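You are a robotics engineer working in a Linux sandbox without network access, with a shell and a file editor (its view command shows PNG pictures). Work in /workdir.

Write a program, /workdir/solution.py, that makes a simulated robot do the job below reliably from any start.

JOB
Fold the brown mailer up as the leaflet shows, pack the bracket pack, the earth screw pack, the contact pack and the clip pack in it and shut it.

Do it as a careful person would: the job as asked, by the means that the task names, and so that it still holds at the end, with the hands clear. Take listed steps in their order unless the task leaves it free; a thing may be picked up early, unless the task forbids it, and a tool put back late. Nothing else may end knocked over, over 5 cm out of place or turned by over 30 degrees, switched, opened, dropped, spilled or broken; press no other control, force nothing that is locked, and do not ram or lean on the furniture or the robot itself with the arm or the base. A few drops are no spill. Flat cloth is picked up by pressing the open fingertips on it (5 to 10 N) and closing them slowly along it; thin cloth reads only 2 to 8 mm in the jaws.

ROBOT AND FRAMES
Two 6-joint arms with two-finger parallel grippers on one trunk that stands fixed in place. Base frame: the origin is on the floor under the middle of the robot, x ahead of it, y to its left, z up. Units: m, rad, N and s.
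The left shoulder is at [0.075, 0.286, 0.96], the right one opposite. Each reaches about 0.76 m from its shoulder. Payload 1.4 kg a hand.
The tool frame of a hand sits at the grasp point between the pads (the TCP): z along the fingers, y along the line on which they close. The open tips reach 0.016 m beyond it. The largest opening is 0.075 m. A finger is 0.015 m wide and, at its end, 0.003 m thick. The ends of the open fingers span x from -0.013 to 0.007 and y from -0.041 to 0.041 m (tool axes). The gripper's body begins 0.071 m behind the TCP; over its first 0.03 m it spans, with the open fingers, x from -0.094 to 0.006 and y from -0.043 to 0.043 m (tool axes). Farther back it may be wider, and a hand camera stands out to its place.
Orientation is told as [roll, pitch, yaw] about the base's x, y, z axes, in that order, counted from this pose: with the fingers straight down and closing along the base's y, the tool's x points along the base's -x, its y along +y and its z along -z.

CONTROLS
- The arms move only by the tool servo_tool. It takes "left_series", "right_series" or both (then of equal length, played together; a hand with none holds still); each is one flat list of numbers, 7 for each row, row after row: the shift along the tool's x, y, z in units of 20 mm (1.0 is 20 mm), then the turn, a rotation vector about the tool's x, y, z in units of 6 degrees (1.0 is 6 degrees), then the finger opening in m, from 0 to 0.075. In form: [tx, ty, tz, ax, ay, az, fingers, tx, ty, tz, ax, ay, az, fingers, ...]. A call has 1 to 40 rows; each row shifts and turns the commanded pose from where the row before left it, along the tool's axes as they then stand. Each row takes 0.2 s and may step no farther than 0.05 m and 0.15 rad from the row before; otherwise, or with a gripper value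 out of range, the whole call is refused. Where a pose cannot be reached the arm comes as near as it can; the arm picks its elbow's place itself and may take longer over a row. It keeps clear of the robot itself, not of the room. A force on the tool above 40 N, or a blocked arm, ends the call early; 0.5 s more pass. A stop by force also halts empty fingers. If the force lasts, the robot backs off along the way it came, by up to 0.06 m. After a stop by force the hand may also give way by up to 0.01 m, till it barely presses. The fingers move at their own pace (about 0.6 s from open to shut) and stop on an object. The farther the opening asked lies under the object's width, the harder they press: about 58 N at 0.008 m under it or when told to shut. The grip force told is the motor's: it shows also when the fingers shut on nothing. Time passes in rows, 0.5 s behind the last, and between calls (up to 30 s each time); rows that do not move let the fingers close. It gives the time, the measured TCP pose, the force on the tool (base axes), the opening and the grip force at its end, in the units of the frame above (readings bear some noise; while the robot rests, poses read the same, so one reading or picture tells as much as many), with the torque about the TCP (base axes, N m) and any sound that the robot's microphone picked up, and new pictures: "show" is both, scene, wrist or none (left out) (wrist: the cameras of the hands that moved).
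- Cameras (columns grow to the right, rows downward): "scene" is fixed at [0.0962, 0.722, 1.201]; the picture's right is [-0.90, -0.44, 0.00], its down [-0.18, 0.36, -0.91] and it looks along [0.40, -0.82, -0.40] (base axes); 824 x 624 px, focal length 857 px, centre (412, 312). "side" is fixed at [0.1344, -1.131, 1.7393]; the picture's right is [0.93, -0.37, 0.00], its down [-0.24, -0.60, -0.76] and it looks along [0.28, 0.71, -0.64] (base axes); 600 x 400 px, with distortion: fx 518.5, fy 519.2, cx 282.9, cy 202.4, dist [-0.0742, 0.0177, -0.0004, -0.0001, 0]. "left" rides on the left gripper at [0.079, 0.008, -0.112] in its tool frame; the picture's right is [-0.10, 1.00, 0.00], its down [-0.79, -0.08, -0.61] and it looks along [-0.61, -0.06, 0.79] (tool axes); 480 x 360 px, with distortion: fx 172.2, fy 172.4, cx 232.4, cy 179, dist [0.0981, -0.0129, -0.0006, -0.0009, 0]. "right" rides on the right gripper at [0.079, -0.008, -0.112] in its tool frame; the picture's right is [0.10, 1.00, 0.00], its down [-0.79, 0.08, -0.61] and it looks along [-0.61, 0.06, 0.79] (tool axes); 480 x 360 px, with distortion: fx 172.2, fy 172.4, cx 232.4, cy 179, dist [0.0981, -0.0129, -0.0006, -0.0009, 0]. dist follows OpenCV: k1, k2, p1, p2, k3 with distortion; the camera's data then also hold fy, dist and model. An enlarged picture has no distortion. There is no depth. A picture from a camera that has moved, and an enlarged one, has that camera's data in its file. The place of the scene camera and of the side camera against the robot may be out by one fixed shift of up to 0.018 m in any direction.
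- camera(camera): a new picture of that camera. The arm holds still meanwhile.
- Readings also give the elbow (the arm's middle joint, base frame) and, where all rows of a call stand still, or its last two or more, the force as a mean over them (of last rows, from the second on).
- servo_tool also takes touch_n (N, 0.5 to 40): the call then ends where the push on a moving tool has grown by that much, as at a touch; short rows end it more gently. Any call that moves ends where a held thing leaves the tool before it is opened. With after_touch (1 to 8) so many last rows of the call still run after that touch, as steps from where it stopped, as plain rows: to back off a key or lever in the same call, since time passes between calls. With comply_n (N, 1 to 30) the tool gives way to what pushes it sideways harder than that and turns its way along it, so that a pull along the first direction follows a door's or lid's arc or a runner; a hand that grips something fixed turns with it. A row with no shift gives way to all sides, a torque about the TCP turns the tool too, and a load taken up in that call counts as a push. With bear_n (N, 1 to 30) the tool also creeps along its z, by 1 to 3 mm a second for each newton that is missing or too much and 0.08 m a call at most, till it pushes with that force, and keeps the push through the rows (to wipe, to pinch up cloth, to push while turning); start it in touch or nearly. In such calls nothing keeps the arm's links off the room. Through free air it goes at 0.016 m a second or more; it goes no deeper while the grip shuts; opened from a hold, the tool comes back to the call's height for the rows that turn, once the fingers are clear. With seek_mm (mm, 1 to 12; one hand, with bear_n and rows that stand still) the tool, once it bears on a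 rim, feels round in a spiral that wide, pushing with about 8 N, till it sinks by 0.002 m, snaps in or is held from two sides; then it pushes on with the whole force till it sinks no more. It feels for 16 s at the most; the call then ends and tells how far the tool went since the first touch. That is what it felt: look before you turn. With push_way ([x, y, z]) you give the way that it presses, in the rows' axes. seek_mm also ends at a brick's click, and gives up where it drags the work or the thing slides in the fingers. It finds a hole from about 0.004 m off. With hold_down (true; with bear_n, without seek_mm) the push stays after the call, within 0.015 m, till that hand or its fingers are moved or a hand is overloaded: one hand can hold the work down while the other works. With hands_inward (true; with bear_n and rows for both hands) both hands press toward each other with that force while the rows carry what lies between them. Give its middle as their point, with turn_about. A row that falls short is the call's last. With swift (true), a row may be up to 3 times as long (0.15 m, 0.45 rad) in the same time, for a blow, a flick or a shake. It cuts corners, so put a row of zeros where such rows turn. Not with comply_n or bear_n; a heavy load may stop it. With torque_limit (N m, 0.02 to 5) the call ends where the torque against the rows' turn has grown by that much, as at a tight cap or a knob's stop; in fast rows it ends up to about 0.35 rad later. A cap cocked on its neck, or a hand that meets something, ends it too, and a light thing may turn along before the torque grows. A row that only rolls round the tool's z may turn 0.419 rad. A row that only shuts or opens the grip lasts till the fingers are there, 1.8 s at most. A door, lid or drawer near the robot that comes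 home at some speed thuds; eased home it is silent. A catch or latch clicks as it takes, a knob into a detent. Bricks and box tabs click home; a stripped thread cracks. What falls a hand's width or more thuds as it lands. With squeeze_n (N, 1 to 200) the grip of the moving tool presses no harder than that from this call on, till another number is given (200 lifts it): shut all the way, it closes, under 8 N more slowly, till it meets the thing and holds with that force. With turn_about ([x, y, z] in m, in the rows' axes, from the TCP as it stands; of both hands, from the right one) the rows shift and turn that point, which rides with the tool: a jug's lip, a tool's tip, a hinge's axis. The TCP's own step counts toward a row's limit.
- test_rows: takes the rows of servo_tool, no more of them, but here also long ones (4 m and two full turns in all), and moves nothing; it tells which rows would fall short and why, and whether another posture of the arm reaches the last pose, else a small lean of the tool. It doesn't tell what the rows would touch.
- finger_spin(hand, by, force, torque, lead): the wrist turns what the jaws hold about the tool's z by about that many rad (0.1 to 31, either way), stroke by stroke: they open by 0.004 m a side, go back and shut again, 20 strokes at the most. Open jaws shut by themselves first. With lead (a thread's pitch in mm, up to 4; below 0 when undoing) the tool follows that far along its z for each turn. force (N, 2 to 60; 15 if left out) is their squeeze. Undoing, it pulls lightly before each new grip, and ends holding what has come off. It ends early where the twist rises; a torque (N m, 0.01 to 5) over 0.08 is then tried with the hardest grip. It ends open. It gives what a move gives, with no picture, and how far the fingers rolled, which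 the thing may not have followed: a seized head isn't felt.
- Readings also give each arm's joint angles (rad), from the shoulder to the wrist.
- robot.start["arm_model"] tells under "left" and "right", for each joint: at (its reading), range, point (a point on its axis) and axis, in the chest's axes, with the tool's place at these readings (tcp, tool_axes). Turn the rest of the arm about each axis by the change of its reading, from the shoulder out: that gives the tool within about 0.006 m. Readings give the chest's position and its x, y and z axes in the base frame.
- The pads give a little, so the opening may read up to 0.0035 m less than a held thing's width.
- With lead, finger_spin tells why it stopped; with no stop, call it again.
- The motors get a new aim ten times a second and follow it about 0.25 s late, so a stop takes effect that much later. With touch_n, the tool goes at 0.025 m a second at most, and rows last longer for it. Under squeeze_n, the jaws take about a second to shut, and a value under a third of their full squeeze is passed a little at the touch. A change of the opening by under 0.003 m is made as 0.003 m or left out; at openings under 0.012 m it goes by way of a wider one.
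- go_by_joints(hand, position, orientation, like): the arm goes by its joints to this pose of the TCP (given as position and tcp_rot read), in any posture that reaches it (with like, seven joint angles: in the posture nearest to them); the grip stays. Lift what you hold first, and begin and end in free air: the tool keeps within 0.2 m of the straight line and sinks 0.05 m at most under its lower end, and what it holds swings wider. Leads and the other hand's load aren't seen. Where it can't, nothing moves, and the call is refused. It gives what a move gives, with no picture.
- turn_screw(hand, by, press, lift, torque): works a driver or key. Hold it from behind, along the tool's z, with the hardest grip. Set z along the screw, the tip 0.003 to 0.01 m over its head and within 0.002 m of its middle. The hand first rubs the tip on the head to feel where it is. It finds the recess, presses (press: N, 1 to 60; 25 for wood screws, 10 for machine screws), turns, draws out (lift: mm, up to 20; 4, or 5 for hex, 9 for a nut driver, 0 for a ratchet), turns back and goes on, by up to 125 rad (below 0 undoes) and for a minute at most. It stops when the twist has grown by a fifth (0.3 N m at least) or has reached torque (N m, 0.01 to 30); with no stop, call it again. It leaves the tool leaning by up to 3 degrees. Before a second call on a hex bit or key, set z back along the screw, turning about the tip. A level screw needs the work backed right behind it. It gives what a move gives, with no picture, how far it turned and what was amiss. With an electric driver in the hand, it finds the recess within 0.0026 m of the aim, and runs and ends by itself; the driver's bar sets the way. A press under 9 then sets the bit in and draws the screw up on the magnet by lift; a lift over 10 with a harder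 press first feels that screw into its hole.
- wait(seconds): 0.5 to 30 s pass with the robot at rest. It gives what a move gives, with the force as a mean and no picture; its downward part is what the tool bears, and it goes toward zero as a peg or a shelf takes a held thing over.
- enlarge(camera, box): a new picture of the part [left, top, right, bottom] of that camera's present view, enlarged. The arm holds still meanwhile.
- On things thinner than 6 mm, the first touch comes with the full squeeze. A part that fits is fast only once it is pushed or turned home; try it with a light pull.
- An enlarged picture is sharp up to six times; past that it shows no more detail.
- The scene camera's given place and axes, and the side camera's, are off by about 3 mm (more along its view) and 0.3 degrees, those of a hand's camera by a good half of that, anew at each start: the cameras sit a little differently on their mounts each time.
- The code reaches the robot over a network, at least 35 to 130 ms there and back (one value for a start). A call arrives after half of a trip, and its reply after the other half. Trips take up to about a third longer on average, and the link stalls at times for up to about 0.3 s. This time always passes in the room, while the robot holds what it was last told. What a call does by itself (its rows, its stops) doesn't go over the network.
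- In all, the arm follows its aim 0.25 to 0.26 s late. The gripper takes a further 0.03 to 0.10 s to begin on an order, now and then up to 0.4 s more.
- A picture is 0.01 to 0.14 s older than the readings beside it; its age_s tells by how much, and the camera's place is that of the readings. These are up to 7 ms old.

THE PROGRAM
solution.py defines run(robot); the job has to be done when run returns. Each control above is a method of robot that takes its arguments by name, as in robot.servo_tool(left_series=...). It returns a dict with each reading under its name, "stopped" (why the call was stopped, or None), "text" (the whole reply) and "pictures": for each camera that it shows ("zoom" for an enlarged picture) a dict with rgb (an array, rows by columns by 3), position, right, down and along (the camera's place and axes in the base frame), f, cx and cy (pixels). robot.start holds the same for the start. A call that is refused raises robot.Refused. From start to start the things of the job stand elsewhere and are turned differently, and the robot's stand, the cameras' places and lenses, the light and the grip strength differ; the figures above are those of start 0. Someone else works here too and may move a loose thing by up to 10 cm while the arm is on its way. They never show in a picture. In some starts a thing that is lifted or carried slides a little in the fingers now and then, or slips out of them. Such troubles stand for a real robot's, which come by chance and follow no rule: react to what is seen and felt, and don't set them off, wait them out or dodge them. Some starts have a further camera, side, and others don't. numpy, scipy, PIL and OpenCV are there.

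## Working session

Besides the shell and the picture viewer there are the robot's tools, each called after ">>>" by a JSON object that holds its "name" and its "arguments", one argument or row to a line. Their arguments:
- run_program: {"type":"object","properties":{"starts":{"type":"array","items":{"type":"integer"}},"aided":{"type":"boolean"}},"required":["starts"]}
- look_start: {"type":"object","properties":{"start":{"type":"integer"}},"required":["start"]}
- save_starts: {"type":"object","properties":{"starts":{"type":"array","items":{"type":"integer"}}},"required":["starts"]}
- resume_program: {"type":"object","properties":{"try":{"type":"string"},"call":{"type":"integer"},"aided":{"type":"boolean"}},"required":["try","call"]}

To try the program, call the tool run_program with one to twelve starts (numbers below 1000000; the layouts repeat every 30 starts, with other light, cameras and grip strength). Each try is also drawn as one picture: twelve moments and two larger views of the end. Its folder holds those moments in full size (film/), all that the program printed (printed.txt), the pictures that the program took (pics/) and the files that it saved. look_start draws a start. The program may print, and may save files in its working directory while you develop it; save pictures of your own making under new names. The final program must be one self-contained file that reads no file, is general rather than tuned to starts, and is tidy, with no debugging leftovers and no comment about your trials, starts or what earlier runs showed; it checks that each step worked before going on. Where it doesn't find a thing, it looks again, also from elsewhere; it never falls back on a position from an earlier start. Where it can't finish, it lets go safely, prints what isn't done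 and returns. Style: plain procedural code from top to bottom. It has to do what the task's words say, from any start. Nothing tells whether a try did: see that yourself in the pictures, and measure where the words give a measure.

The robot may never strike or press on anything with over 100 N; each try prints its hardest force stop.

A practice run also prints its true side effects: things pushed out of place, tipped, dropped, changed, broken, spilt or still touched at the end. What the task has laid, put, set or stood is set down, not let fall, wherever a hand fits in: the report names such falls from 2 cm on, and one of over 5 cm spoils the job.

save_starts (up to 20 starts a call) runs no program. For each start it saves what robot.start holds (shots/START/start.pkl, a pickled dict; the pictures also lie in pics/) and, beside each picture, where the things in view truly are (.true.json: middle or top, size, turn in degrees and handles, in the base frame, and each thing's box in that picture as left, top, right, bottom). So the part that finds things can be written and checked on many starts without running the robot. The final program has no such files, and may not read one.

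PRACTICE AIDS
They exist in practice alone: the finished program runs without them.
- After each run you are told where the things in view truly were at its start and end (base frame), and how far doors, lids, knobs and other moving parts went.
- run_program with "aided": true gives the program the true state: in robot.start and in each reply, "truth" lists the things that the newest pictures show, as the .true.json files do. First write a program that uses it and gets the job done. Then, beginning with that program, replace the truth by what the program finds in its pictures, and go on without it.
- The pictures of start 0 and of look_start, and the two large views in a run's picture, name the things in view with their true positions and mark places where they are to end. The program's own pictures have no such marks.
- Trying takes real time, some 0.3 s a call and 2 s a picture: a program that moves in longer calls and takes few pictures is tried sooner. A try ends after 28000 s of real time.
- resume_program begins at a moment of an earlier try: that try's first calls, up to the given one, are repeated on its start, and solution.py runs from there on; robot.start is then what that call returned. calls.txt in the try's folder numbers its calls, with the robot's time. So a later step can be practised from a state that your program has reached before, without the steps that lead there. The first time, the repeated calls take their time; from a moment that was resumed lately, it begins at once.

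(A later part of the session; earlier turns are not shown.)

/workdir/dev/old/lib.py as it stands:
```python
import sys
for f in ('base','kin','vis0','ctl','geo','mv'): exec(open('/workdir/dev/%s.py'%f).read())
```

```bash
cd /workdir && cat src/d_fold.py src/e_lid.py dev/e27.py
```

```text
# ---------------------------------------------------------------- folding

def opening(h):
    return min(OPEN, G['last'][h + '_gripper_width'])


def cos(deg):
    return np.cos(np.radians(deg))


def sin(deg):
    return np.sin(np.radians(deg))


def pinch_fold(h, start, crease, outward, turn, outer, most, goal, length=63.0):
    """One fingertip holds the card down inside a crease while the other finger, beyond the flap's edge, folds it over.

    The flap stands at start degrees; crease is a point on its crease and outward the way it pointed when flat. The hand
    rolls by most degrees and closes until the flap sticks or gets to goal degrees. Gives the angle that it got to."""
    gap = min(45, 70 - length * cos(start) - 1.5 * sin(start))
    first = np.interp(start, (0, 10, 40), (-3, -1, 3))
    axis = np.cross(box_axes() @ (outward[0], SIDE[h] * outward[1], 0), (0, 0, 1))

    def rolled(deg, z, w, force=0, asked=None):
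        anchor = np.subtract(crease, np.multiply(outward, gap + 1.5))
        p, R, _, push = spot(h, (*anchor, z), expr(axis * np.radians(deg)) @ lean(h, *turn), w, -outer, (0, 0, -force))
        return p, R, w if asked is None else asked, push * (1, 1, 1, 0.7 if deg < -2 else 1)

    def width(fold, deg):
        radius = length if fold - deg < 90 else gap * sin(deg) / sin(fold - deg)
        return (gap * cos(deg) + radius * cos(fold - deg) + 1.5) / 1000

    height = length * sin(start)
    reach(h, rolled(first, height + 60, OPEN), rolled(first, height + 22, OPEN))
    look(h)
    reach(h, rolled(first, height + 11, OPEN), step=0.01, tolerance=0.002)
    note('above', h, -outer)
    go(h, rolled(first, 3, OPEN), step=0.008 if height > 10 else 0.003)
    go(h, rolled(first, 3, OPEN, 16))
    note('down', h, -outer)
    flat = start < 8
    go(h, rolled(first, 3, 0.072, 20, 0.045 if flat else 0.06), still=5, squeeze_n=16 if flat else 11)
    note('squeeze', h, -outer)
    deg, least = first, max(0.006, width(goal, most))
    for _ in range(14):
        w, was = opening(h), deg
        if w < least + 0.002 or (start < 15 and w < 0.05):
            break
        deg = min(most, deg + 9)
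        ran = go(h, rolled(deg, 3, w - 0.002, 22, max(least, w - 0.008)), turn=0.05, step=0.006)
        note('%.0f' % deg, h, -outer)
        if not ran or (was == most and opening(h) > w - 0.0025):
            break
    w = opening(h)
    call('wait', seconds=3)
    folds = np.arange(deg, 175)
    got = folds[np.argmin([abs(width(fold, deg) - w) for fold in folds])] if deg > 10 and w < 0.05 else deg + 8
    go(h, rolled(deg, 3, w, 12), *[rolled(deg, 3, v, 10) for v in np.arange(w + 0.005, OPEN, 0.005)], rolled(deg, 3, OPEN, 10),
       squeeze_n=200)
    note('open', h, -outer)
    p, R, _, _ = rolled(deg * 0.6, 3, OPEN)
    go(h, rolled(deg * 0.6, 3, OPEN, 10), (p, R, OPEN, NO_PUSH), (p - 0.08 * R[:, 2], R, OPEN, NO_PUSH))
    reach(h, rolled(5, 90, OPEN))
    note('done', h, -outer)
    return got


def fold_front_wall(h='left'):
    for _ in range(10):
        start = angle('front wall')
        if start > 79:
            return True
        got = pinch_fold(h, start, (-61.5, 65), (-1, 0), (-22, 0, -90), -1, 40 if start > 40 else 44, 141)
        expect('front wall', max(start, 0.57 * (got - 9)), 12)
        for name in ('left front ear', 'right front ear'):
            expect(name, 0, 1 + 4 * (got > 125))
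        disturb(3, 1)
        look(h)
    return False


def arc(hinge, sign, deg, radius, out):
    """The x and z of a point out mm behind a flap that stands at deg on a crease across x."""
    return hinge + sign * (radius * cos(deg) + out * sin(deg)), 1.5 + radius * sin(deg) - out * cos(deg)


def on_front_wall(h, z, w, lift=0.0, deg=None):
    """The waypoint that has the standing front wall between the fingers."""
    deg, (y, roll) = deg or angle('front wall'), G['hold']
    x, z = arc(-61.5, -1, deg, z, 0)
    return spot(h, (x, y, z + lift), pitched(h, deg - 90, roll, -90), w)


def leave_front_wall(h):
    go(h, on_front_wall(h, 18, 0.03), still=2, squeeze_n=200)
    go(h, on_front_wall(h, 110, 0.03))


def take_front_wall(h, y=0.0, roll=-5):
    G['hold'] = y, roll
    reach(h, on_front_wall(h, 130, 0.04), on_front_wall(h, 80, 0.04))
    reach(h, on_front_wall(h, 18, 0.04), step=0.015, tolerance=0.002)
    go(h, on_front_wall(h, 18, 0), still=5, squeeze_n=35)
    note('grip', h)
    return 0.0005 < opening(h) < 0.008


def carry(h, x, y, yaw):
    """Slides the mailer, held by its front wall, to this place."""
    start, goal = X[BOX], np.array([x, y, np.radians(yaw)])
    path = []
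    for share in np.linspace(0, 1, 7):
        X[BOX] = start + share * (goal - start)
        path.append(on_front_wall(h, 18, 0, 2))
    go(h, *path, step=0.015)
    disturb(3, 2)


def tipped(waypoint, deg):
    """The waypoint carried along when the blank is tipped up on the ends of its right flaps."""
    p, R, w, push = waypoint
    foot, Q = to_world((56, -233, 0)), expr(box_axes() @ (0.883, 0.469, 0) * np.radians(deg))
    return foot + Q @ (p - foot), Q @ R, w, push


def fold_back_wall(h='left', tilt=32, gap=0.024):
    o = OTHER[h]

    def fork(deg, y=62, w=gap):
        roll = np.interp(deg, (5, 25, 60, 90), (-90, -80, -80, -90))
        x, z = arc(61.5, 1, deg, 195, 0)
        psi = np.interp(deg, (30, 60, 90, 120, 145), (3, -12, -38, -50, -52))
        R = box_axes() @ ry(-np.interp(deg, (0, 100, 154), (0, 100, 126))) @ rz(SIDE[h] * psi) @ rx(SIDE[h] * roll) @ DOWN
        return spot(h, (x, y, z), R, w)

    held = on_front_wall(o, 18, 0, 2)
    go(o, *[tipped(held, tilt * i / 4) for i in range(1, 5)], step=0.02)
    note('tilt', o)
    reach(h, spot(h, (230, 230, 260), (-45, -20, 0), OPEN), tipped(fork(0, 170, OPEN), tilt), tipped(fork(0, 120, OPEN), tilt))
    note('beside', h)
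    go(h, tipped(fork(0, 62, OPEN), tilt), step=0.015)
    note('in', h)
    go(h, tipped(fork(1), tilt), still=2)
    note('fork', h)
    mark('fork')
    shares = np.linspace(0.1, 1, 10)
    go_both({o: [tipped(held, tilt * (1 - s)) for s in shares], h: [tipped(fork(1 + 27 * s), tilt * (1 - s)) for s in shares]})
    note('level', h)
    leave_front_wall(o)
    note('free', h)
    turn = (-25, -20, -90)
    go(o, spot(o, (-12, -25, 100), turn), spot(o, (8, -25, 40), turn))
    go(o, spot(o, (8, -25, 14), turn), step=0.008)
    press(o, (8, -25), turn, force=16, above=14)
    note('hold', o)
    for degs in ((40, 55), (70, 82, 92)):
        go(h, *[fork(deg) for deg in degs], step=0.025)
        note(degs[-1], h)
    go(h, *[fork(deg) for deg in (80, 65, 50)], step=0.025)
    mark('half')
    let_go(o, 0.1)
    turn = (0, -15, 0)
    go(o, spot(o, (-30, 203, 130), turn, 0.048))
    note('moved', o)
    press(o, (-30, 203), turn, 0.048, above=100)
    note('hold', o)
    for degs in ((70, 90), (105, 120), (135, 146, 154)):
        go(h, *[fork(deg) for deg in degs], step=0.025)
        note(degs[-1], h)
    call('wait', seconds=5)
    go(h, *[fork(deg) for deg in range(142, 81, -12)], fork(82, 62, OPEN), step=0.025)
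    note('back', h)
    let_go(h, 0.1)
    go(h, parked(h))
    note('done', h)
    let_go(o, 0.1)


def flatten_back_wall(h, goal=157):
    """The shut fingers reach behind the back wall and press it far past upright, so that it springs back to upright."""
    start = angle('back wall')

    def at(deg, out=5.0, y=65.0, force=0.0):
        x, z = arc(61.5, 1, deg, np.interp(deg, (70, 130), (78, 58)), out)
        turn = [np.interp(deg, (75, 130), ends) for ends in ((30, 22), (-42, -18), (-25, 5))]
        return spot(h, (x, y, z), pitched(h, *turn), 0.0, 0, force * np.array([-sin(deg), 0, cos(deg)]))

    reach(h, spot(h, (110, 210, 170), (-42, 15, -25)), at(start, 35, 150), at(start, 25))
    note('behind', h)
    go(h, *[at(deg, force=np.interp(deg, (80, 130), (1, 3.5))) for deg in np.arange(start, goal - 15, 10)], step=0.012)
    note('push', h)
    follow(h, [at(goal - 8, force=4), at(goal, force=5), at(goal, force=5)], limit=5)
    call('wait', seconds=5)
    go(h, *[at(deg, 8) for deg in np.arange(goal - 8, 86, -10)], at(85, 25), at(85, 35, 150), step=0.015, unload=True)
    go(h, spot(h, (110, 210, 170), (-42, 15, -25)))
    note('done', h)


def raise_back_wall(h, goal=94):
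    """The shut fingers reach behind the lid's wing and push the back wall upright."""
    start, lid = angle('back wall'), angle('lid')

    def at(deg, out, y=122.0):
        x, z = arc(61.5, 1, deg + 0.55 * lid, 138, out)
        return spot(h, (x, y, z), box_axes() @ rz(20 * SIDE[h]) @ rx(-58 * SIDE[h]) @ DOWN)

    reach(h, spot(h, (60, 230, 170), (-40, -10, 0)), at(start, 45, 190))
    go(h, at(start, 45), *[at(deg, 14) for deg in np.linspace(start, goal, 5)], step=0.02)
    note('push', h)
    go(h, at(78, 14), at(78, 35), at(78, 35, 190), spot(h, (60, 230, 170), (-40, -10, 0)), step=0.02)
    note('done', h)


def sweep_ear(h, end, goal):
    """The shut fingers push an ear round its crease to goal degrees, while the other hand holds the mailer."""
    s = 1 if end == 'back' else -1
    wall, start = angle(end + ' wall'), angle(f'{h} {end} ear')

    def at(deg, out=6.0, up=0.0, force=0.0):
        fold = wall - (np.interp(deg, (0, 60, 150), (0, 0, 10)) if s > 0 else 0) * force / 0.8
        inward, side = np.array([-s * sin(fold), 0, cos(fold)]), np.array([0, 1.0, 0])
        x, z = arc(61.5 * s, s, fold, 24 if s > 0 else 32, 0)
        normal = sin(deg) * side - cos(deg) * inward
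        point = (x, 100, z + up) + 40 * (cos(deg) * side + sin(deg) * inward) + out * normal
        if s > 0:
            R = pitched(h, np.interp(deg, (0, 50, 120), (-10, -28, -40)), np.interp(deg, (45, 120), (-48, -20)), 35)
        else:
            R = pitched(h, np.interp(deg, (60, 150), (-20, -8)), -15, 0)
        return spot(h, point, R, 0.0, 0, -force * normal)

    first = at(start, 22, 6)
    way = box_axes() @ ((0.008, SIDE[h] * 0.045, 0.012) if s > 0 and start < 45 else (0, 0, 0.07))
    reach(h, (first[0] + way + (0, 0, 0.08), *first[1:]), (first[0] + way, *first[1:]), first)
    note('behind', h)
    degs = np.r_[np.arange(start, goal - 25, 12), goal - 20]
    for part in np.array_split(degs, 3):
        go(h, *[at(deg, force=0.8) for deg in part], step=0.012)
        note('%.0f' % part[-1], h)
    follow(h, [at(goal - 8, force=0.8), at(goal, force=0.8), at(goal, force=0.8)], limit=2)
    call('wait', seconds=3)
    go(h, *[at(deg, 10) for deg in np.arange(goal - 15, 70, -15)], at(75, 25), at(75, 25, 40), step=0.015, unload=True)
    note('done', h)
    let_go(h, 0.06)


def rolled_about(h, waypoint, y, deg):
    """The waypoint carried along when hand h's side of the mailer is raised by deg about the line at y."""
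    p, R, w, push = waypoint
    foot, Q = to_world((0, SIDE[h] * y, 0)), expr(box_axes()[:, 0] * np.radians(SIDE[h] * deg))
    return foot + Q @ (p - foot), Q @ R, w, push


def roll_side(h, first, x=-12):
    o = OTHER[h]

    def finger(y, z, roll, w=0.0, push=(0, 0, 0)):
        return spot(h, (x, y, z), pitched(h, np.interp(roll, (-50, -20), (-18, -30)), roll, 0), w, -1, push)

    def outer(deg):
        force = 1.2 * np.array([0, -sin(deg), cos(deg)])
        off = np.interp(deg, (20, 45), (12, 4))
        radius = np.interp(deg, (45, 80), (108, 100))
        return finger(103.2 + radius * cos(deg) + off * sin(deg), 1.5 + radius * sin(deg) - off * cos(deg), -50, np.interp(deg, (60, 90), (0, 0.06)), force)

    def inner(deg):
        radius = np.interp(deg, (90, 130, 180, 181, 225, 260), (34, 35, 42, 35.5, 41, 46))
        y, z = (103.2 if deg <= 180 else 96.5) + radius * cos(deg) + 3 * sin(deg), 64.6 + radius * sin(deg) - 3 * cos(deg)
        low = np.interp(deg, (90, 135, 180, 225, 260), (55, 50, 42, 24, 16))
        wide = np.interp(deg, (90, 135, 225, 260), (142, 116, 116, 112)) - y
        force = np.interp(deg, (90, 110, 240), (1.2, 3.2, 2.5)) * np.array([0, -sin(deg), cos(deg)])
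        drag = np.interp(deg, (120, 150, 220, 250), (0, 1, 1, 0)) * 1.5 * np.array([0, cos(deg), sin(deg)])
        return finger(y, z, -np.degrees(np.arctan2(z - low, wide)), min(OPEN, np.hypot(z - low, wide) / 1000 - 0.003), force + drag)

    held = on_front_wall(o, 18, 0)
    pivot, tilt = (-236, 8) if first else (-105, 12)
    go(o, rolled_about(h, on_front_wall(o, 18, 0, 2), pivot, tilt), step=0.015)
    note('tilt', o)
    reach(h, finger(290, 120, -50), finger(275, 25, -50))
    go(h, finger(208, 18, -50), step=0.015)
    note('under', h)
    go_both({h: [outer(20), outer(28)], o: [held, (*held[:3], np.array([0, 0, -12, 0]))]}, step=0.012)
    note('level', h)
    for degs in ((40, 52, 64), (76, 88)):
        go(h, *[outer(deg) for deg in degs], step=0.015)
        note(degs[-1], h, -1)
        if degs[0] == 40:
            go(o, (*on_front_wall(o, 18, 0, deg=87)[:3], np.array([0, 0, -12, 0])))
    for degs in ((100, 112, 124), (136, 148, 160), (170, 180), (192, 204, 215), (226, 237), (248,)):
        go(h, *[inner(deg) for deg in degs], step=0.008, squeeze_n=20)
        note(degs[-1], h, -1)


def latch_side(h, x=-12):
    """Pinches the rolled wall upright and strokes it down until its two tabs click into the base."""
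    def astride(y, z, roll, w, down=0):
        return spot(h, (x, y, z), pitched(h, -30, roll, 0), w, 0, (0, 0, -down))

    G['clicks'] = 0
    go(h, astride(93, 16, 0, 0.028), astride(95, 22, 5, 0.024), step=0.006)
    for _ in range(3):
        go(h, astride(96, 24, 5, 0.018), squeeze_n=60)
        go(h, astride(99.8, 24, 0, 0), still=3)
        note('pinch', h)
        go(h, astride(99.8, 24, 0, 0), still=3, squeeze_n=7)
        go(h, astride(99.8, 20, 0, 0, 8), astride(99.8, 15, 0, 0, 12), step=0.002)
        note('stroke', h)
        go(h, astride(99.8, 14, 0, 0.013, 4), astride(99.8, 11, 0, 0.013, 2), step=0.002, squeeze_n=60)
        note('ease', h)
        if G['clicks'] >= 2:
            break
        go(h, astride(96, 14, 0, 0.02))
    go(h, astride(99.8, 18, 0, 0.03), still=2, squeeze_n=200)
    go(h, astride(99.8, 90, 0, 0.03))
    note('open', h)
    return G['clicks'] >= 2


# ---------------------------------------------------------------- the lid

def on_panel(h, name, point, folds):
    """A point of the flat blank (z up from the card's middle) in the box frame, mirrored for the right hand."""
    x, mirror = X.copy(), np.array([1, SIDE[h], 1])
    for crease, deg in folds.items():
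        x[CREASE[crease]] = np.radians(deg)
    R, t = frames(x)[name]
    return mirror * to_box(R @ (mirror * point) / 1000 + t)


def against(h, name, xy, folds, R, gap=0.0, force=0.0):
    """The waypoint that has the shut fingertips gap mm off a panel's outer face, pushing on it with force."""
    point, below = (on_panel(h, name, (*xy, z), folds) for z in (-1.5, -2.5))
    normal = below - point
    n = (box_axes() @ (normal * (1, SIDE[h], 1))) @ R
    clear = max(-n @ (x, y, z) for x, z in ((6, 0), (-3, 0), (-6, -3)) for y in (-3, 3))
    p = to_world((point + (clear + gap) * normal) * (1, SIDE[h], 1)) - R @ tip(h, 0, 0)
    return p, R, 0.0, np.r_[-force * R @ n, 0]


def on_side_wall(h, z, w, down=0):
    return spot(h, (-20, 100.2, z), pitched(h, -33, 0, 0), w, 0, (0, 0, -down))


def take_side_wall(h):
    reach(h, on_side_wall(h, 130, 0.035), on_side_wall(h, 80, 0.035))
    reach(h, on_side_wall(h, 32, 0.035), step=0.015, tolerance=0.002)
    go(h, on_side_wall(h, 32, 0), still=4, squeeze_n=50)
    note('grip', h)
    return 0.005 < opening(h) < 0.014


def leave_side_wall(h):
    go(h, on_side_wall(h, 32, 0))
    go(h, on_side_wall(h, 32, 0.03), still=2, squeeze_n=200)
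    go(h, on_side_wall(h, 120, 0.03))


def crease_tuck(h):
    """Takes the tuck flap by its side edge and twists it forward."""
    start = angle('lid')

    def at(lid, deg, w, y=62.0):
        R = box_axes() @ ry(-angle('back wall') - lid - deg) @ rz(-18 * SIDE[h]) @ rx(-90 * SIDE[h]) @ DOWN
        return spot(h, on_panel(h, 'tuck flap', (276, y, 0), {'lid': lid, 'tuck flap': deg}), R, w)

    reach(h, spot(h, (0, 220, 230), (-50, -10, 0), 0.05), at(start, 0, 0.05, 150), at(start, 0, 0.05, 120))
    go(h, at(start, 0, 0.05), step=0.015)
    go(h, at(start, 0, 0), still=4, squeeze_n=25)
    note('pinch', h)
    held = opening(h) > 0.0005
    for lid, deg in ((-10, 25), (-24, 55), (-36, 85), (-44, 112)):
        go(h, at(lid, deg, 0), step=0.015, turn=0.1)
        note(deg, h)
    go(h, at(-28, 85, 0), at(-15, 60, 0), step=0.015, turn=0.1)
    go(h, at(-15, 58, 0.035), still=2, squeeze_n=200)
    go(h, at(-15, 58, 0.035, 150), at(-5, 15, 0.035, 190), spot(h, (40, 220, 220), (-50, -10, -20), 0.035))
    note('done', h)
    return held


def fold_wing(h, goal):
    """The front finger swings a wing round its crease; then the jaws pinch it towards the lid, to goal degrees."""
    name = h + ' lid wing'
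    start = angle(name)
    R = box_axes() @ ry(90 - angle('back wall') - angle('lid')) @ rx(-75 * SIDE[h]) @ rz(-90 * SIDE[h]) @ DOWN

    def at(deg, gap=0.0, force=0.0, w=OPEN, radius=43.0):
        folds = {name: deg, 'lid': angle('lid') + 2.5 * force * cos(deg)}
        point, below = (on_panel(h, name, (179, 92.2 + radius, z), folds) for z in (-1.5, -2.5))
        normal = below - point
        return spot(h, point + (gap - 1.2 * force + np.interp(deg, (20, 70), (4, 1.5))) * normal, R, w, -1, -force * normal)

    def pinched(deg):
        return at(deg, w=(3 + 43 * sin(deg)) / 1000)

    side = box_axes()[:, 1] * SIDE[h]
    first = at(start, 12)
    reach(h, spot(h, (40, 230, 180), (-45, -10, -60), OPEN), (first[0] + 0.045 * side, *first[1:]), first)
    note('behind', h, -1)
    for part in np.array_split(np.r_[np.arange(start, 125, 12), 132], 4):
        go(h, *[at(deg, 0, 2.5) for deg in part], step=0.012)
        note('%.0f' % part[-1], h, -1)
    go(h, *[at(deg, 0, 2.5, w) for deg, w in ((135, 0.062), (138, 0.05), (141, 0.038))], squeeze_n=15)
    note('closing', h, -1)
    go(h, pinched(147), pinched(goal), still=12)
    note('pinch', h, -1)
    go(h, pinched(145), at(132, w=0.05), *[at(deg, 3) for deg in (120, 105, 90)], squeeze_n=200)
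    go(h, (aim(h)[0] + 0.07 * side, R, OPEN, NO_PUSH))
    note('done', h, -1)
    go(h, spot(h, (40, 230, 180), (-45, -10, -60), OPEN))


def shut_lid(h):
    """One hand steers the tuck flap in behind the front wall while the other brings the lid down."""
    o = OTHER[h]

    def steer(lid, tuck, gap=0.0, force=0.0, depth=38):
        turn = [np.interp(lid + tuck, (50, 100, 165), ends) for ends in ((0, -15, -55), (-35, -25, -20), (20, 0, -35))]
        return against(h, 'tuck flap', (244.2 + depth, 15), {'lid': lid, 'tuck flap': tuck}, pitched(h, *turn), gap, force)

    def lower(lid, gap=0.0, force=0.0, radius=55):
        turn = [np.interp(lid, (35, 62, 90), ends) for ends in ((35, 25, 5), (-52, -42, -28), (0, 0, -10))]
        return against(o, 'lid', (124.6 + radius, 20), {'lid': lid}, pitched(o, *turn), gap, force)

    lid, tuck = angle('lid'), angle('tuck flap')
    reach(o, spot(o, (90, 200, 200), (-45, 20, 0)))
    reach(h, spot(h, (0, 150, 290), (-35, 0, 0)), steer(lid, tuck, 50), steer(lid, tuck, 12))
    note('above', h)
    for step in ((lid, tuck, 0, 1), (8, 72, 0, 2.2), (18, 86, 0, 3), (30, 95, 0, 3.5), (42, 100, 0, 3.8)):
        go(h, steer(*step), step=0.012)
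        note(step[0], h)
    reach(o, lower(42, 40), lower(42, 12))
    note('ready', o)
    for lid, tuck, depth, force in ((42, 102, 38, 2), (45, 112, 38, 4), (54, 118, 38, 5), (63, 118, 36, 5.5), (72, 114, 27, 5.5)):
        go_both({h: [steer(lid, tuck, 0, 4.3, depth)], o: [lower(lid, 0, force)]}, step=0.008)
        note(lid, h)
        note(lid, o)
    go(h, steer(72, 100, 10, 0, 20), steer(72, 100, 60, 0, 10), step=0.012)
    note('away', h)
    go(o, lower(76, 0, 5.5), lower(82, 0, 6, 70), lower(90, 0, 8, 85), step=0.008)
    note('down', o)
    go(o, lower(90, 0, 12, 85), still=3)
    note('press', o)
    let_go(o, 0.05)
    note('free', o)
def run(robot):
    if 'sim' not in G: restore(robot)
    G['min']=1.5; G['hide']=('wall',' ear')
    h,o='left','right'
    go(h,parked(h))
    take_side_wall(o); go(o,on_side_wall(o,32,0,12)); disturb(2,1); peek(h); crease_tuck(h)
    expect('lid',-12,6); expect('tuck flap',55,10); disturb(3,1); peek(h,(-50,190,200),(-30,-35,-20)); mark('tuck')
    fold_wing(h,162); expect('left lid wing',88,8); expect('lid',-8,6); disturb(3,1); peek(h,(-50,190,200),(-30,-35,-20)); mark('wing')
    dump()
```

```bash
cd /workdir && cat src/b_see.py dev/dbg.py dev/mk.py dev/lib.py; cat /tmp/t.py
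```

```text
# ---------------------------------------------------------------- seeing

FINGER = [[(x, y, z) for x in (-9, 6) for y in (-2, 6) for z in (17,)] + [(x, y, -12) for x in (-30, 7) for y in (-2, 12)],
          [(x, y, -12) for x in (-30, 7) for y in (-2, 12)] + [(x, y, -47) for x in (-60, 8) for y in (-2, 27)],
          [(x, y, -47) for x in (-60, 8) for y in (-2, 27)] + [(x, y, -72) for x in (-96, 8) for y in (-40, 32)]]


def project(view, points):
    """Pixels of points given in the camera's own axes."""
    return points[..., :2] / np.maximum(points[..., 2:], 0.005) * view['f'] + view['centre']


def fill(mask, pixels):
    hull = cv2.convexHull(np.clip(pixels, -4000, 4000).astype(np.float32))
    cv2.fillConvexPoly(mask, np.round(hull * 4).astype(np.int32), 1, shift=2)


def sample(image, pixels):
    flat = pixels.reshape(-1, pixels.shape[-2], 2).astype(np.float32)
    return cv2.remap(image, flat[..., 0], flat[..., 1], cv2.INTER_LINEAR).reshape(pixels.shape[:-1])


def camera_pose(view, x):
    h = view['hand']
    if h is None:
        return view['place']
    p, R = true_pose(h, view['q'], x)
    e = x[FIRST[h]:]
    return p + R @ (view['mount'][0] + e[9:12]), R @ view['mount'][1] @ expr(e[12:15])


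def robot_mask(view):
    """The pixels that the robot's own hands and forearms may cover."""
    mask = np.zeros(view['rgb'].shape[:2], np.uint8)
    c, C = camera_pose(view, X)
    ball = np.array([(x, y, z) for x in (-1, 0, 1) for y in (-1, 0, 1) for z in (-1, 0, 1) if x or y or z])
    ball = ball / np.linalg.norm(ball, axis=1)[:, None]
    for h in HANDS:
        q = motor(h)
        p, R = true_pose(h, q)
        half = 500 * G['last'][h + '_gripper_width']
        parts = [p + np.add(piece, (0, half, 0)) * (1, g, 1) / 1000 @ R.T for piece in FINGER for g in (1, -1)]
        parts.append(p + np.array([(x, y, z) for x in (-96, 10) for y in (-50, 50) for z in (-70, -112)]) / 1000 @ R.T)
        if h != view['hand']:
            joints = fk(h, q, True)[3]
            wrist, lens = p + R @ (-0.044, 0, -0.17), p + R @ (0.086, 0, -0.12)
            for a, b, r in ((wrist, lens, 0.03), (wrist, joints[3], 0.07), (joints[3], joints[2], 0.06), (joints[2], joints[1], 0.06)):
                parts.append(np.vstack([a + r * ball, b + r * ball]))
        for part in parts:
            inside = (part - c) @ C
            if (inside[:, 2] > 0.005).sum() > 2:
                fill(mask, project(view, inside[inside[:, 2] > 0.005]))
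    return cv2.dilate(mask, np.ones((5, 5), np.uint8)) > 0


def make_view(pic, h):
    """A picture without distortion or colour cast, with a map of what is card (+1) and what is not (-1)."""
    f, centre = np.array([pic['f'], pic.get('fy') or pic['f']]), np.array([pic['cx'], pic['cy']]) - 0.5
    rgb = pic['rgb'].astype(np.float32)
    if pic.get('dist') is not None:
        rgb = cv2.undistort(rgb, np.array([[f[0], 0, centre[0]], [0, f[1], centre[1]], [0, 0, 1]]), np.array(pic['dist']))
    some = rgb[::3, ::3].reshape(-1, 3)
    total = some.sum(1) + 1
    warmth = (some[:, 0] - some[:, 2]) / total
    white = (total > np.percentile(total, 55)) & (some.max(1) < 250)
    white &= warmth < np.percentile(warmth[white], 8) + 0.04
    rgb /= np.median(some[white], 0)
    place = np.array(pic['position'], float), square([pic['right'], pic['down'], pic['along']])
    view = dict(rgb=rgb, f=f, centre=centre, hand=h, place=place)
    if h:
        p, R = read(h)
        view.update(q=motor(h), mount=((place[0] - p) @ R, R.T @ place[1]))
    smooth = cv2.GaussianBlur(rgb, (0, 0), 0.8)
    light = smooth.mean(2)
    warmth = (smooth[..., 0] - smooth[..., 2]) / (light + 0.05)
    card = np.clip((warmth - 0.25) / 0.1, -1, 1)
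    view['hidden'] = robot_mask(view)
    card[(light < 0.12) | (warmth > 1.15) | (view['hidden'] & (card < 0.9))] = 0
    view.update(card=card, brown=rgb[..., 0] - rgb[..., 2], light=np.log(light + 0.05))
    return view


def outline_points():
    """Points along the cut edges and creases: panel number, place, tangent and outward normal (m)."""
    rows = []
    for k, (_, _, _, outline) in enumerate(PANELS.values()):
        corners = np.array(outline, float)
        for a, b in zip(corners, np.roll(corners, -1, 0)):
            length = np.linalg.norm(b - a)
            t = (b - a) / length
            n = np.array([t[1], -t[0]])
            n *= np.sign(n @ (a - corners.mean(0)))
            count = int(length / 5) if length > 9 else 0
            rows += [(k, *(a + t * (2 + (length - 4) * (i + 0.5) / count)) / 1000, 0, *t, 0, *n, 0) for i in range(count)]
    rows = np.array(rows)
    return rows[:, 0].astype(int), rows[:, 1:4], rows[:, 4:7], rows[:, 7:]


EDGE_PANEL, EDGE_POINT, EDGE_ALONG, EDGE_OUT = outline_points()
SLABS = [np.array([(x, y, z) for x, y in p[3] for z in (-1.5, 1.5)]) / 1000 for p in PANELS.values()]


def panels_in(view, x):
    """Rotation and shift of each panel in the camera's axes."""
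    c, C = camera_pose(view, x)
    poses = frames(x).values()
    return np.array([C.T @ R for R, _ in poses]), np.array([(t - c) @ C for _, t in poses])


def silhouette(view, x):
    mask = np.zeros(view['card'].shape, np.uint8)
    for slab, R, t in zip(SLABS, *panels_in(view, x)):
        points = slab @ R.T + t
        if points[:, 2].max() > 0.02:
            fill(mask, project(view, points))
    return mask


def edge_pixels(view, x, panel, points):
    R, t = panels_in(view, x)
    inside = np.einsum('nij,nj->ni', R[panel], points) + t[panel]
    return project(view, inside), inside[:, 2]


def find_edges(view, x, reach):
    """Where the mailer's silhouette is seen, within reach pixels of where x puts it."""
    R, t = panels_in(view, x)
    facing = -np.sign((R[:, :, 2] * t).sum(1))
    points = EDGE_POINT + np.outer(facing[EDGE_PANEL], (0, 0, 0.0015))
    uv, depth = edge_pixels(view, x, EDGE_PANEL, points)
    along, out = (edge_pixels(view, x, EDGE_PANEL, points + 0.001 * d)[0] - uv for d in (EDGE_ALONG, EDGE_OUT))
    normal = along[:, ::-1] * (1, -1) / (np.linalg.norm(along, axis=1)[:, None] + 1e-9)
    normal *= np.sign((normal * out).sum(1))[:, None]
    steps = np.arange(-reach - 4, reach + 4.1, 0.5)
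    line = uv[:, None] + steps[:, None] * normal[:, None]
    model = sample(silhouette(view, x).astype(np.float32), uv[:, None] + np.array([-2, 4, 7])[:, None] * normal[:, None])
    expected = (depth > 0.03) & (model[:, 0] > 0.5) & (model[:, 1:].max(1) < 0.5)
    card, brown = sample(view['card'], line), sample(view['brown'], line)
    span = max(6, reach)
    sums = np.cumsum(np.pad(card, ((0, 0), (span + 1, span))), 1)
    n = len(steps)
    split = (2 * sums[:, span:span + n] - sums[:, :n] - sums[:, 2 * span:2 * span + n]) / (2 * span)
    i = np.arange(len(uv))
    j = 8 + (split - 0.1 * (steps / reach) ** 2)[:, 8:-8].argmax(1)
    near = j[:, None] + np.arange(-6, 4)
    drop = brown[i[:, None], near - 2] - brown[i[:, None], near + 2]
    weight = np.maximum(drop - 0.5 * drop.max(1)[:, None], 0) + 1e-9
    offset = (steps[near] * weight).sum(1) / weight.sum(1)
    clear = sample(view['hidden'].astype(np.float32), line)[i[:, None], j[:, None] + np.arange(-2, 8)].max(1) < 0.5
    found = expected & clear & (split[i, j] > 0.6)
    expected &= np.abs(card[:, n // 2 - 8:n // 2 + 9]).mean(1) > 0.6
    return EDGE_PANEL[found], points[found], normal[found], (uv + offset[:, None] * normal)[found], expected.sum()


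def fit(view, x, reaches):
    """Refines x on the silhouette. Gives x, its covariance and the share of the visible outline that it explains."""
    h = view['hand']
    free = list(range(19)) + list(range(FIRST[h], FIRST[h] + 21))
    prior = np.linalg.inv(G['cov'])
    x = x.copy()
    for reach in reaches:
        panel, points, normal, target, expected = find_edges(view, x, reach)
        if len(panel) < 12:
            return x, G['cov'], 0
        miss = ((edge_pixels(view, x, panel, points)[0] - target) * normal).sum(1)
        J = np.zeros((len(miss), len(x)))
        for k in free:
            nudged = x.copy()
            nudged[k] += 1e-5
            J[:, k] = (((edge_pixels(view, nudged, panel, points)[0] - target) * normal).sum(1) - miss) / 1e-5
        step = np.zeros(len(x))
        for scale in (1.0, 0.5, 0.3, 0.3):
            weight = 1 / (1 + ((miss + J @ step) / (scale * reach)) ** 2) ** 2 / (0.4 * reach) ** 2
            H = prior + J.T @ (J * weight[:, None])
            step = np.linalg.solve(H, prior @ (X - x) - J.T @ (weight * miss))
        x += step
    return x, np.linalg.inv(H), (np.abs(miss + J @ step) < 1.5).sum() / max(expected, len(miss))


def forget(indices, sigma, value=None):
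    """Drops what is known of these parts of the estimate."""
    G['cov'][indices, :] = G['cov'][:, indices] = 0
    G['cov'][indices, indices] = np.square(sigma)
    if value is not None:
        X[indices] = value


def disturb(mm, deg):
    G['cov'][BOX, BOX] += np.square([mm / 1000, mm / 1000, np.radians(deg)])


def expect(name, deg, sigma):
    forget([CREASE[name]], np.radians(sigma), np.radians(deg))


def overlap(view, x):
    return float(view['card'][silhouette(view, x) > 0].sum())


def study(view):
    """Updates the estimate from one wrist picture; tells whether the picture fits it."""
    slack = list(range(FIRST[view['hand']] + 15, FIRST[view['hand']] + 21))
    forget(slack, ARM_SIGMA[15:], 0)
    x, cov, share = fit(view, X, (30, 22, 15, 10, 6, 4, 3, 3))
    G['share'] = share
    if share < 0.5:
        return False
    X[:], G['cov'] = x, cov
    return True


def look(h):
    return study(make_view(call('camera', camera=h)['pictures'][h], h))
# dev helpers (not in the final program)
import pickle, os, copy
np.set_printoptions(precision=4, suppress=True, linewidth=170)
def overlay(view, x=None, scale=2):
    x = X if x is None else x
    im = np.clip(view['rgb'][..., ::-1] * 200, 0, 255).astype(np.uint8); im[view['hidden'], 0] = 160
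    im = cv2.resize(im, None, fx=scale, fy=scale, interpolation=cv2.INTER_CUBIC)
    uv, d = edge_pixels(view, x, EDGE_PANEL, EDGE_POINT)
    for u in uv[d > .03]: cv2.circle(im, tuple(int(v) for v in np.clip((u + .5) * scale, -99, 9999)), 1, (0, 0, 255), -1)
    for u in find_edges(view, x, 3)[3]: cv2.circle(im, tuple(int(v) for v in (u + .5) * scale), 1, (0, 255, 0), -1)
    return im
def sheet(ims, cols, path='/tmp/l.png', width=None):
    ims = list(ims); ims += [ims[0] * 0] * (-len(ims) % cols)
    im = np.vstack([np.hstack(ims[i:i + cols]) for i in range(0, len(ims), cols)])
    if width: im = cv2.resize(im, None, fx=width / im.shape[1], fy=width / im.shape[1], interpolation=cv2.INTER_AREA)
    cv2.imwrite(path, im)
def truth(r=None):
    return {t['name'].replace('brown mailer ', ''): t for t in (r or G['last']).get('truth', [])}
def true_box(r=None):
    m = truth(r)['brown mailer']
    return np.array([*m['centre'][:2], np.radians((m['yaw'] + 270) % 360 - 180)])
def short_name(n):
    return ''.join(w[:1] if i < len(n.split()) - 1 else w[:2] for i, w in enumerate(n.split()))
def ang(r=None):
    T = {n: t for n, t in truth(r).items() if not G.get('hide') or not any(k in n for k in G['hide'])}; m = T.get('brown mailer', {})
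    return ' '.join(short_name(n) + '=%.0f' % t['now'] for n, t in sorted(T.items()) if 'now' in t and abs(t['now']) > G.get('min', 1.5)) + (' | %.0f %.0f %.0f a%.0f t%.0f' % (*(np.array(m['centre']) * 1000 - [0, 0, 741]), m['yaw'] + 90, m['tilt']) if m else '')
def note(tag, h=None, finger=0):
    if h is None: print(tag, ang()); return
    print(tag, h[0], tip_place(h, finger).round(1), 'e', ((where(h)[0] - aim(h)[0]) @ box_axes() * 1000).round().astype(int), 'w%.1f' % (1000 * G['last'][h + '_gripper_width']), ang(), extra())
    if 'sim' in G: G['sim'].snap(tag)
    elif G.get('film'): call('camera', camera=G['film'])
def extra():
    s = ''
    if G.get('short', 0) > 1e-3: s += ' SHORT %.0f' % (G['short'] * 1000)
    if G.get('stop'): s += ' STOP ' + ' '.join(l for l in G['stop'].split('\n') if not l.startswith(('left', 'right', 't:', 'chest', 'truth', 'stops so')))[:130]
    if G.get('sound'): s += ' SOUND ' + G['sound']
    if G.get('tight'): s += ' TIGHT ' + ' '.join('%s%d:%.2f' % (*k, v) for k, v in sorted(G.pop('tight').items()))
    G['short'] = 0; G['stop'] = G['sound'] = None
    return s + (' :: ' + G['sim'].news() if 'sim' in G else '')
_call = call
def call(name, **k):
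    r = _call(name, **k); G['n'] = G.get('n', 0) + 1
    for l in r['text'].split('\n'):
        if 'sound' in l.lower() or 'click' in l.lower() or 'thud' in l.lower(): G['sound'] = (G.get('sound') or '') + l[:120]
    for t in r.get('truth', []): G.setdefault('T', {})[t['name'].replace('brown mailer ', '')] = t
    return r
_command = command
def command(h):
    q = ARM[h]['q']; lo, hi = ARM[h]['range'].T
    for j, m in enumerate(np.minimum(q - lo, hi - q)):
        if m < (.6 if j == 2 else .16): G.setdefault('tight', {})[h[0], j + 1] = min(m, G.get('tight', {}).get((h[0], j + 1), 9))
    return _command(h)
_look = look
def look(h, *a, **k):
    if 'sim' in G:
        X[:3] = true_box()
        for n, t in truth().items():
            if n in CREASE: X[CREASE[n]] = np.radians(t['now'])
        return True
    p0 = to_box(where(h)[0]); before = copy.deepcopy((X, G['cov'], ARM))
    ok = _look(h, *a, **k); T = truth()
    G.setdefault('shots', []).append((h, before, {k: v for k, v in G['last'].items() if k != 'arm_model'}, G['n']))
    print(' look#%d' % (len(G['shots']) - 1), h[0], ok, '%.2f' % G['share'], 'moved', (to_box(where(h)[0]) - p0).round(1), ' '.join('%s=%.0f/%s' % (short_name(n), angle(n), '%.0f' % T[n]['now'] if n in T else '?') for n in CREASE if abs(angle(n)) > 2 or abs(T.get(n, {}).get('now', 0)) > 2))
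    return ok
SKIP = ('robot', 'last', 'marks', 'sim', 'shots')
def mark(name):
    if 'sim' in G: return
    G.setdefault('marks', {})[name] = copy.deepcopy((G['n'], X, ARM, {k: v for k, v in G.items() if k not in SKIP}))
    pickle.dump(G['marks'], open('marks.pkl', 'wb')); print('MARK', name, G['n'])
def restore(robot):
    import base64
    n, x, arm, g = pickle.loads(base64.b64decode(STATE))
    G.update(g, robot=robot, last=dict(robot.start)); ARM.update(arm); X[:] = x
    for a in ARM.values(): a.setdefault('lag', LAG); a.setdefault('sure', False)
def dump():
    if 'sim' not in G: pickle.dump(G.get('shots', []), open('shots.pkl', 'wb'))
def now(name): return G['T'][name]['now']
def aided_setup(robot):
    begin(robot); X[:3] = true_box(robot.start); G['n'] = 0
    go_both({h: [parked(h)] for h in HANDS})
    for h in ('right', 'left'):
        for xyz, turn in (((-20, 60, 130), (0, -10, -30)), ((0, 150, 100), (-25, 0, 0)), ((-40, 30, 90), (-10, 15, -80)), ((100, 60, 100), (0, -35, -10))):
            reach(h, spot(h, xyz, turn, OPEN)); look(h)
        go(h, parked(h))
def peek(h, xyz=(-50, 170, 130), turn=(-15, -10, -30), cheat=()):
    reach(h, spot(h, xyz, turn, OPEN))
    for n in cheat:
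        if 'sim' not in G and n in G['T']: expect(n, now(n), 2)
    return look(h)
_settle = settle_command
def settle_command(h):
    if 'sim' in G: ARM[h]['sure'] = True; return
    p = where(h)[0]; _settle(h); print(' resync', h[0], ARM[h]['sure'], ((where(h)[0] - p) * 1000).round())
import sys,pickle,base64,glob
s=''.join(open(f).read() for f in sorted(glob.glob('/workdir/src/[a-y]_*.py'))+['/workdir/dev/dbg.py','/workdir/dev/'+sys.argv[1]+'.py'])
if len(sys.argv)>2:
    d=(glob.glob('/workdir/runs/%03d_*'%int(sys.argv[2])) if sys.argv[2].isdigit() else glob.glob('/workdir/runs/'+sys.argv[2]))[0]
    m=pickle.load(open(d+'/marks.pkl','rb'))[sys.argv[3]]
    s+='\nSTATE=%r\n'%base64.b64encode(pickle.dumps(m)); print(d,m[0])
open('/workdir/solution.py','w').write(s)
import sys,glob
for f in sorted(glob.glob('/workdir/src/[a-y]_*.py'))+['/workdir/dev/dbg.py','/workdir/dev/geo.py']: exec(compile(open(f).read(),f,'exec'))
exec(open('/workdir/dev/lib.py').read()); exec(open('/workdir/dev/osim.py').read()); exec(open('/workdir/dev/'+sys.argv[1]+'.py').read())
S=osetup(box=(.405,0,0),mu=.6,folds={'lid':7},lock=TRAY,load=.0)
run(S)
```

>>> {"name": "resume_program", "arguments": {
  "try": "043_start20",
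  "call": 354,
  "aided": true
}}

```text
start 20: the program ran to its end; ended at 652 s after 33 calls; force stops 0; side effects: so box right side is still touched; so box right inner is still touched; picture: runs/044_start20/film.png
truly, at the start (base frame, m): brown mailer middle [0.391, 0.021, 0.741], turned -93.0 degrees; bracket pack middle [0.426, 0.355, 0.752], turned -137.0 degrees; brown mailer inside top [0.395, 0.021, 0.743], turned -93.0 degrees; earth screw pack middle [0.582, 0.207, 0.749], turned -159.0 degrees; contact pack middle [0.422, -0.367, 0.75], turned -88.0 degrees; clip pack middle [0.504, -0.269, 0.749], turned 121.0 degrees; brown mailer left front ear middle [0.306, 0.153, 0.741], turned to -0.0 degrees (shut 90.0, open 0.0); brown mailer front wall middle [0.298, 0.026, 0.741], turned to 0.0 degrees (shut 90.0, open 0.0); brown mailer left outer wall middle [0.398, 0.156, 0.741], turned to 0.0 degrees (shut 90.0, open 0.0); brown mailer right front ear middle [0.293, -0.101, 0.741], turned to -0.0 degrees (shut 90.0, open 0.0); brown mailer left wall top middle [0.399, 0.191, 0.741], turned to 0.0 degrees (shut 90.0, open 0.0); brown mailer right outer wall middle [0.384, -0.113, 0.741], turned to 0.0 degrees (shut 90.0, open 0.0); brown mailer right wall top middle [0.383, -0.148, 0.741], turned to 0.0 degrees (shut 90.0, open 0.0); brown mailer left inner wall middle [0.401, 0.225, 0.741], turned to 0.0 degrees (shut 90.0, open 0.0); brown mailer right inner wall middle [0.381, -0.182, 0.741], turned to 0.0 degrees (shut 90.0, open 0.0); brown mailer left back ear middle [0.489, 0.144, 0.741], turned to 0.0 degrees (shut 90.0, open 0.0)
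truly, at the end (base frame, m): brown mailer middle [0.407, -0.002, 0.741], turned -91.0 degrees; bracket pack middle [0.426, 0.355, 0.752], turned -137.0 degrees; brown mailer inside top [0.411, -0.002, 0.743], turned -91.0 degrees; earth screw pack middle [0.58, 0.215, 0.749], turned -172.0 degrees; contact pack middle [0.422, -0.367, 0.75], turned -88.0 degrees; clip pack middle [0.507, -0.272, 0.749], turned 115.0 degrees; brown mailer right front ear middle [0.37, -0.101, 0.772], turned to 89.7 degrees (shut 90.0, open 0.0); brown mailer right inner wall middle [0.404, -0.099, 0.775], turned to 100.4 degrees (shut 90.0, open 0.0); brown mailer right outer wall middle [0.404, -0.105, 0.773], turned to 90.1 degrees (shut 90.0, open 0.0); brown mailer right wall top middle [0.404, -0.102, 0.805], turned to 80.0 degrees (shut 90.0, open 0.0); brown mailer front wall middle [0.345, -0.001, 0.773], turned to 89.4 degrees (shut 90.0, open 0.0); brown mailer right lid wing middle [0.48, -0.119, 0.864], turned to 1.3 degrees (shut 90.0, open 0.0); brown mailer back wall middle [0.469, -0.004, 0.773], turned to 89.0 degrees (shut 90.0, open 0.0); brown mailer lid middle [0.483, -0.004, 0.863], turned to -12.4 degrees (shut 90.0, open 0.0); brown mailer left lid wing middle [0.464, 0.096, 0.869], turned to 71.1 degrees (shut 90.0, open 0.0); brown mailer left wall top middle [0.409, 0.098, 0.805], turned to 80.4 degrees (shut 90.0, open 0.0)
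truly, parts that move: brown mailer left front ear turns from 90 (shut) to 0 (open) degrees: -0 at the start, -0 to 90 on the way, 89.5 at the end; brown mailer front wall turns from 90 (shut) to 0 (open) degrees: 0 at the start, 0 to 89.4 on the way, 89.4 at the end; brown mailer left outer wall turns from 90 (shut) to 0 (open) degrees: 0 at the start, 0 to 90.4 on the way, 89.6 at the end; brown mailer right front ear turns from 90 (shut) to 0 (open) degrees: -0 at the start, -0 to 89.7 on the way, 89.7 at the end; brown mailer left wall top turns from 90 (shut) to 0 (open) degrees: 0 at the start, 0 to 98.7 on the way, 80.4 at the end; brown mailer right outer wall turns from 90 (shut) to 0 (open) degrees: 0 at the start, 0 to 90.3 on the way, 90.1 at the end; brown mailer right wall top turns from 90 (shut) to 0 (open) degrees: 0 at the start, 0 to 80.1 on the way, 80 at the end; brown mailer left inner wall turns from 90 (shut) to 0 (open) degrees: 0 at the start, 0 to 114.7 on the way, 98.9 at the end
grip r [-20.1 100.3  33.8] e [0 0 0] w8.6 li=7 | 404 -2 1 a0 t0 
 look#0 l True 0.85 moved [1.1 1.3 0.3] fwa=88/89 bwa=88/89 li=8/? lfea=90/90 lbea=90/? lowa=91/90 lwto=80/80 liwa=100/? rfea=90/? rbea=90/? rowa=91/90 rwto=85/80 riwa=95/100
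pinch l [ 46.2  60.8 217.8] e [ 0 -1 -1] w2.3 li=8 | 404 -2 1 a-1 t0 
25 l [ 67.7  60.9 217.9] e [-12  -1   1] w2.3 tfl=11 | 405 -2 0 a-1 t0 
55 l [ 86.4  59.4 212.2] e [-13  -4   6] w2.5 li=-10 tfl=38 | 407 -3 0 a-2 t0 
85 l [105.8  58.7 194.4] e [-6 -3  9] w2.3 li=-23 tfl=73 | 407 -3 0 a-2 t0 
112 l [114.7  58.5 174.1] e [-4 -3 10] w2.3 li=-32 tfl=103 | 407 -3 0 a-2 t0 
done l [ 39.4 219.  221.4] e [ 0 -1 -1] w35.4 li=-9 | 407 -3 0 a-2 t0  TIGHT l6:0.08
 look#1 l True 0.74 moved [-9.  -1.5  0.8] fwa=88/89 bwa=89/89 li=-9/-9 tfl=52/? lfea=90/? lbea=90/? lowa=91/? lwto=80/80 liwa=100/99 rfea=90/? rbea=90/? rowa=90/90 rwto=85/80 riwa=95/100
MARK tuck 375
behind l [ 90.6 135.5 122.1] e [1 0 3] w75.0 li=-9 | 407 -3 0 a-2 t0  SHORT 52 TIGHT l4:0.09
24 l [ 48.6 133.  118.4] e [-5 -1 -7] w74.7 llwi=16 | 406 -2 1 a-1 t0 
60 l [ 28.  114.2 120.7] e [-6  0 -8] w74.9 llwi=59 | 406 -2 1 a-1 t0 
96 l [ 28.5  86.7 123. ] e [-3 -1 -8] w75.0 llwi=102 li=-9 | 406 -2 1 a-1 t0 
132 l [ 45.   63.1 126.5] e [-1  0 -2] w75.0 llwi=140 li=-15 tfl=51 | 406 -2 1 a-1 t0 
closing l [ 48.   58.4 120.9] e [ 1  0 -8] w47.8 llwi=144 li=-16 tfl=51 | 406 -2 0 a-1 t0 
pinch l [ 55.8  53.4 117.9] e [-2  1 -8] w15.0 llwi=164 li=-10 | 406 -2 1 a-1 t0 
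done l [ 33.5 168.8 128.8] e [ 2  1 -1] w74.7 llwi=70 | 407 -2 0 a-1 t0  TIGHT l4:0.09
 look#2 l True 0.75 moved [-0.5 -0.2  0.2] fwa=88/89 bwa=89/89 li=-13/-12 tfl=52/? lfea=90/? lbea=90/? lowa=91/? lwto=80/80 liwa=100/99 llwi=89/71 rfea=90/? rbea=90/? rowa=90/90 rwto=85/80 riwa=95/100
MARK wing 387
```

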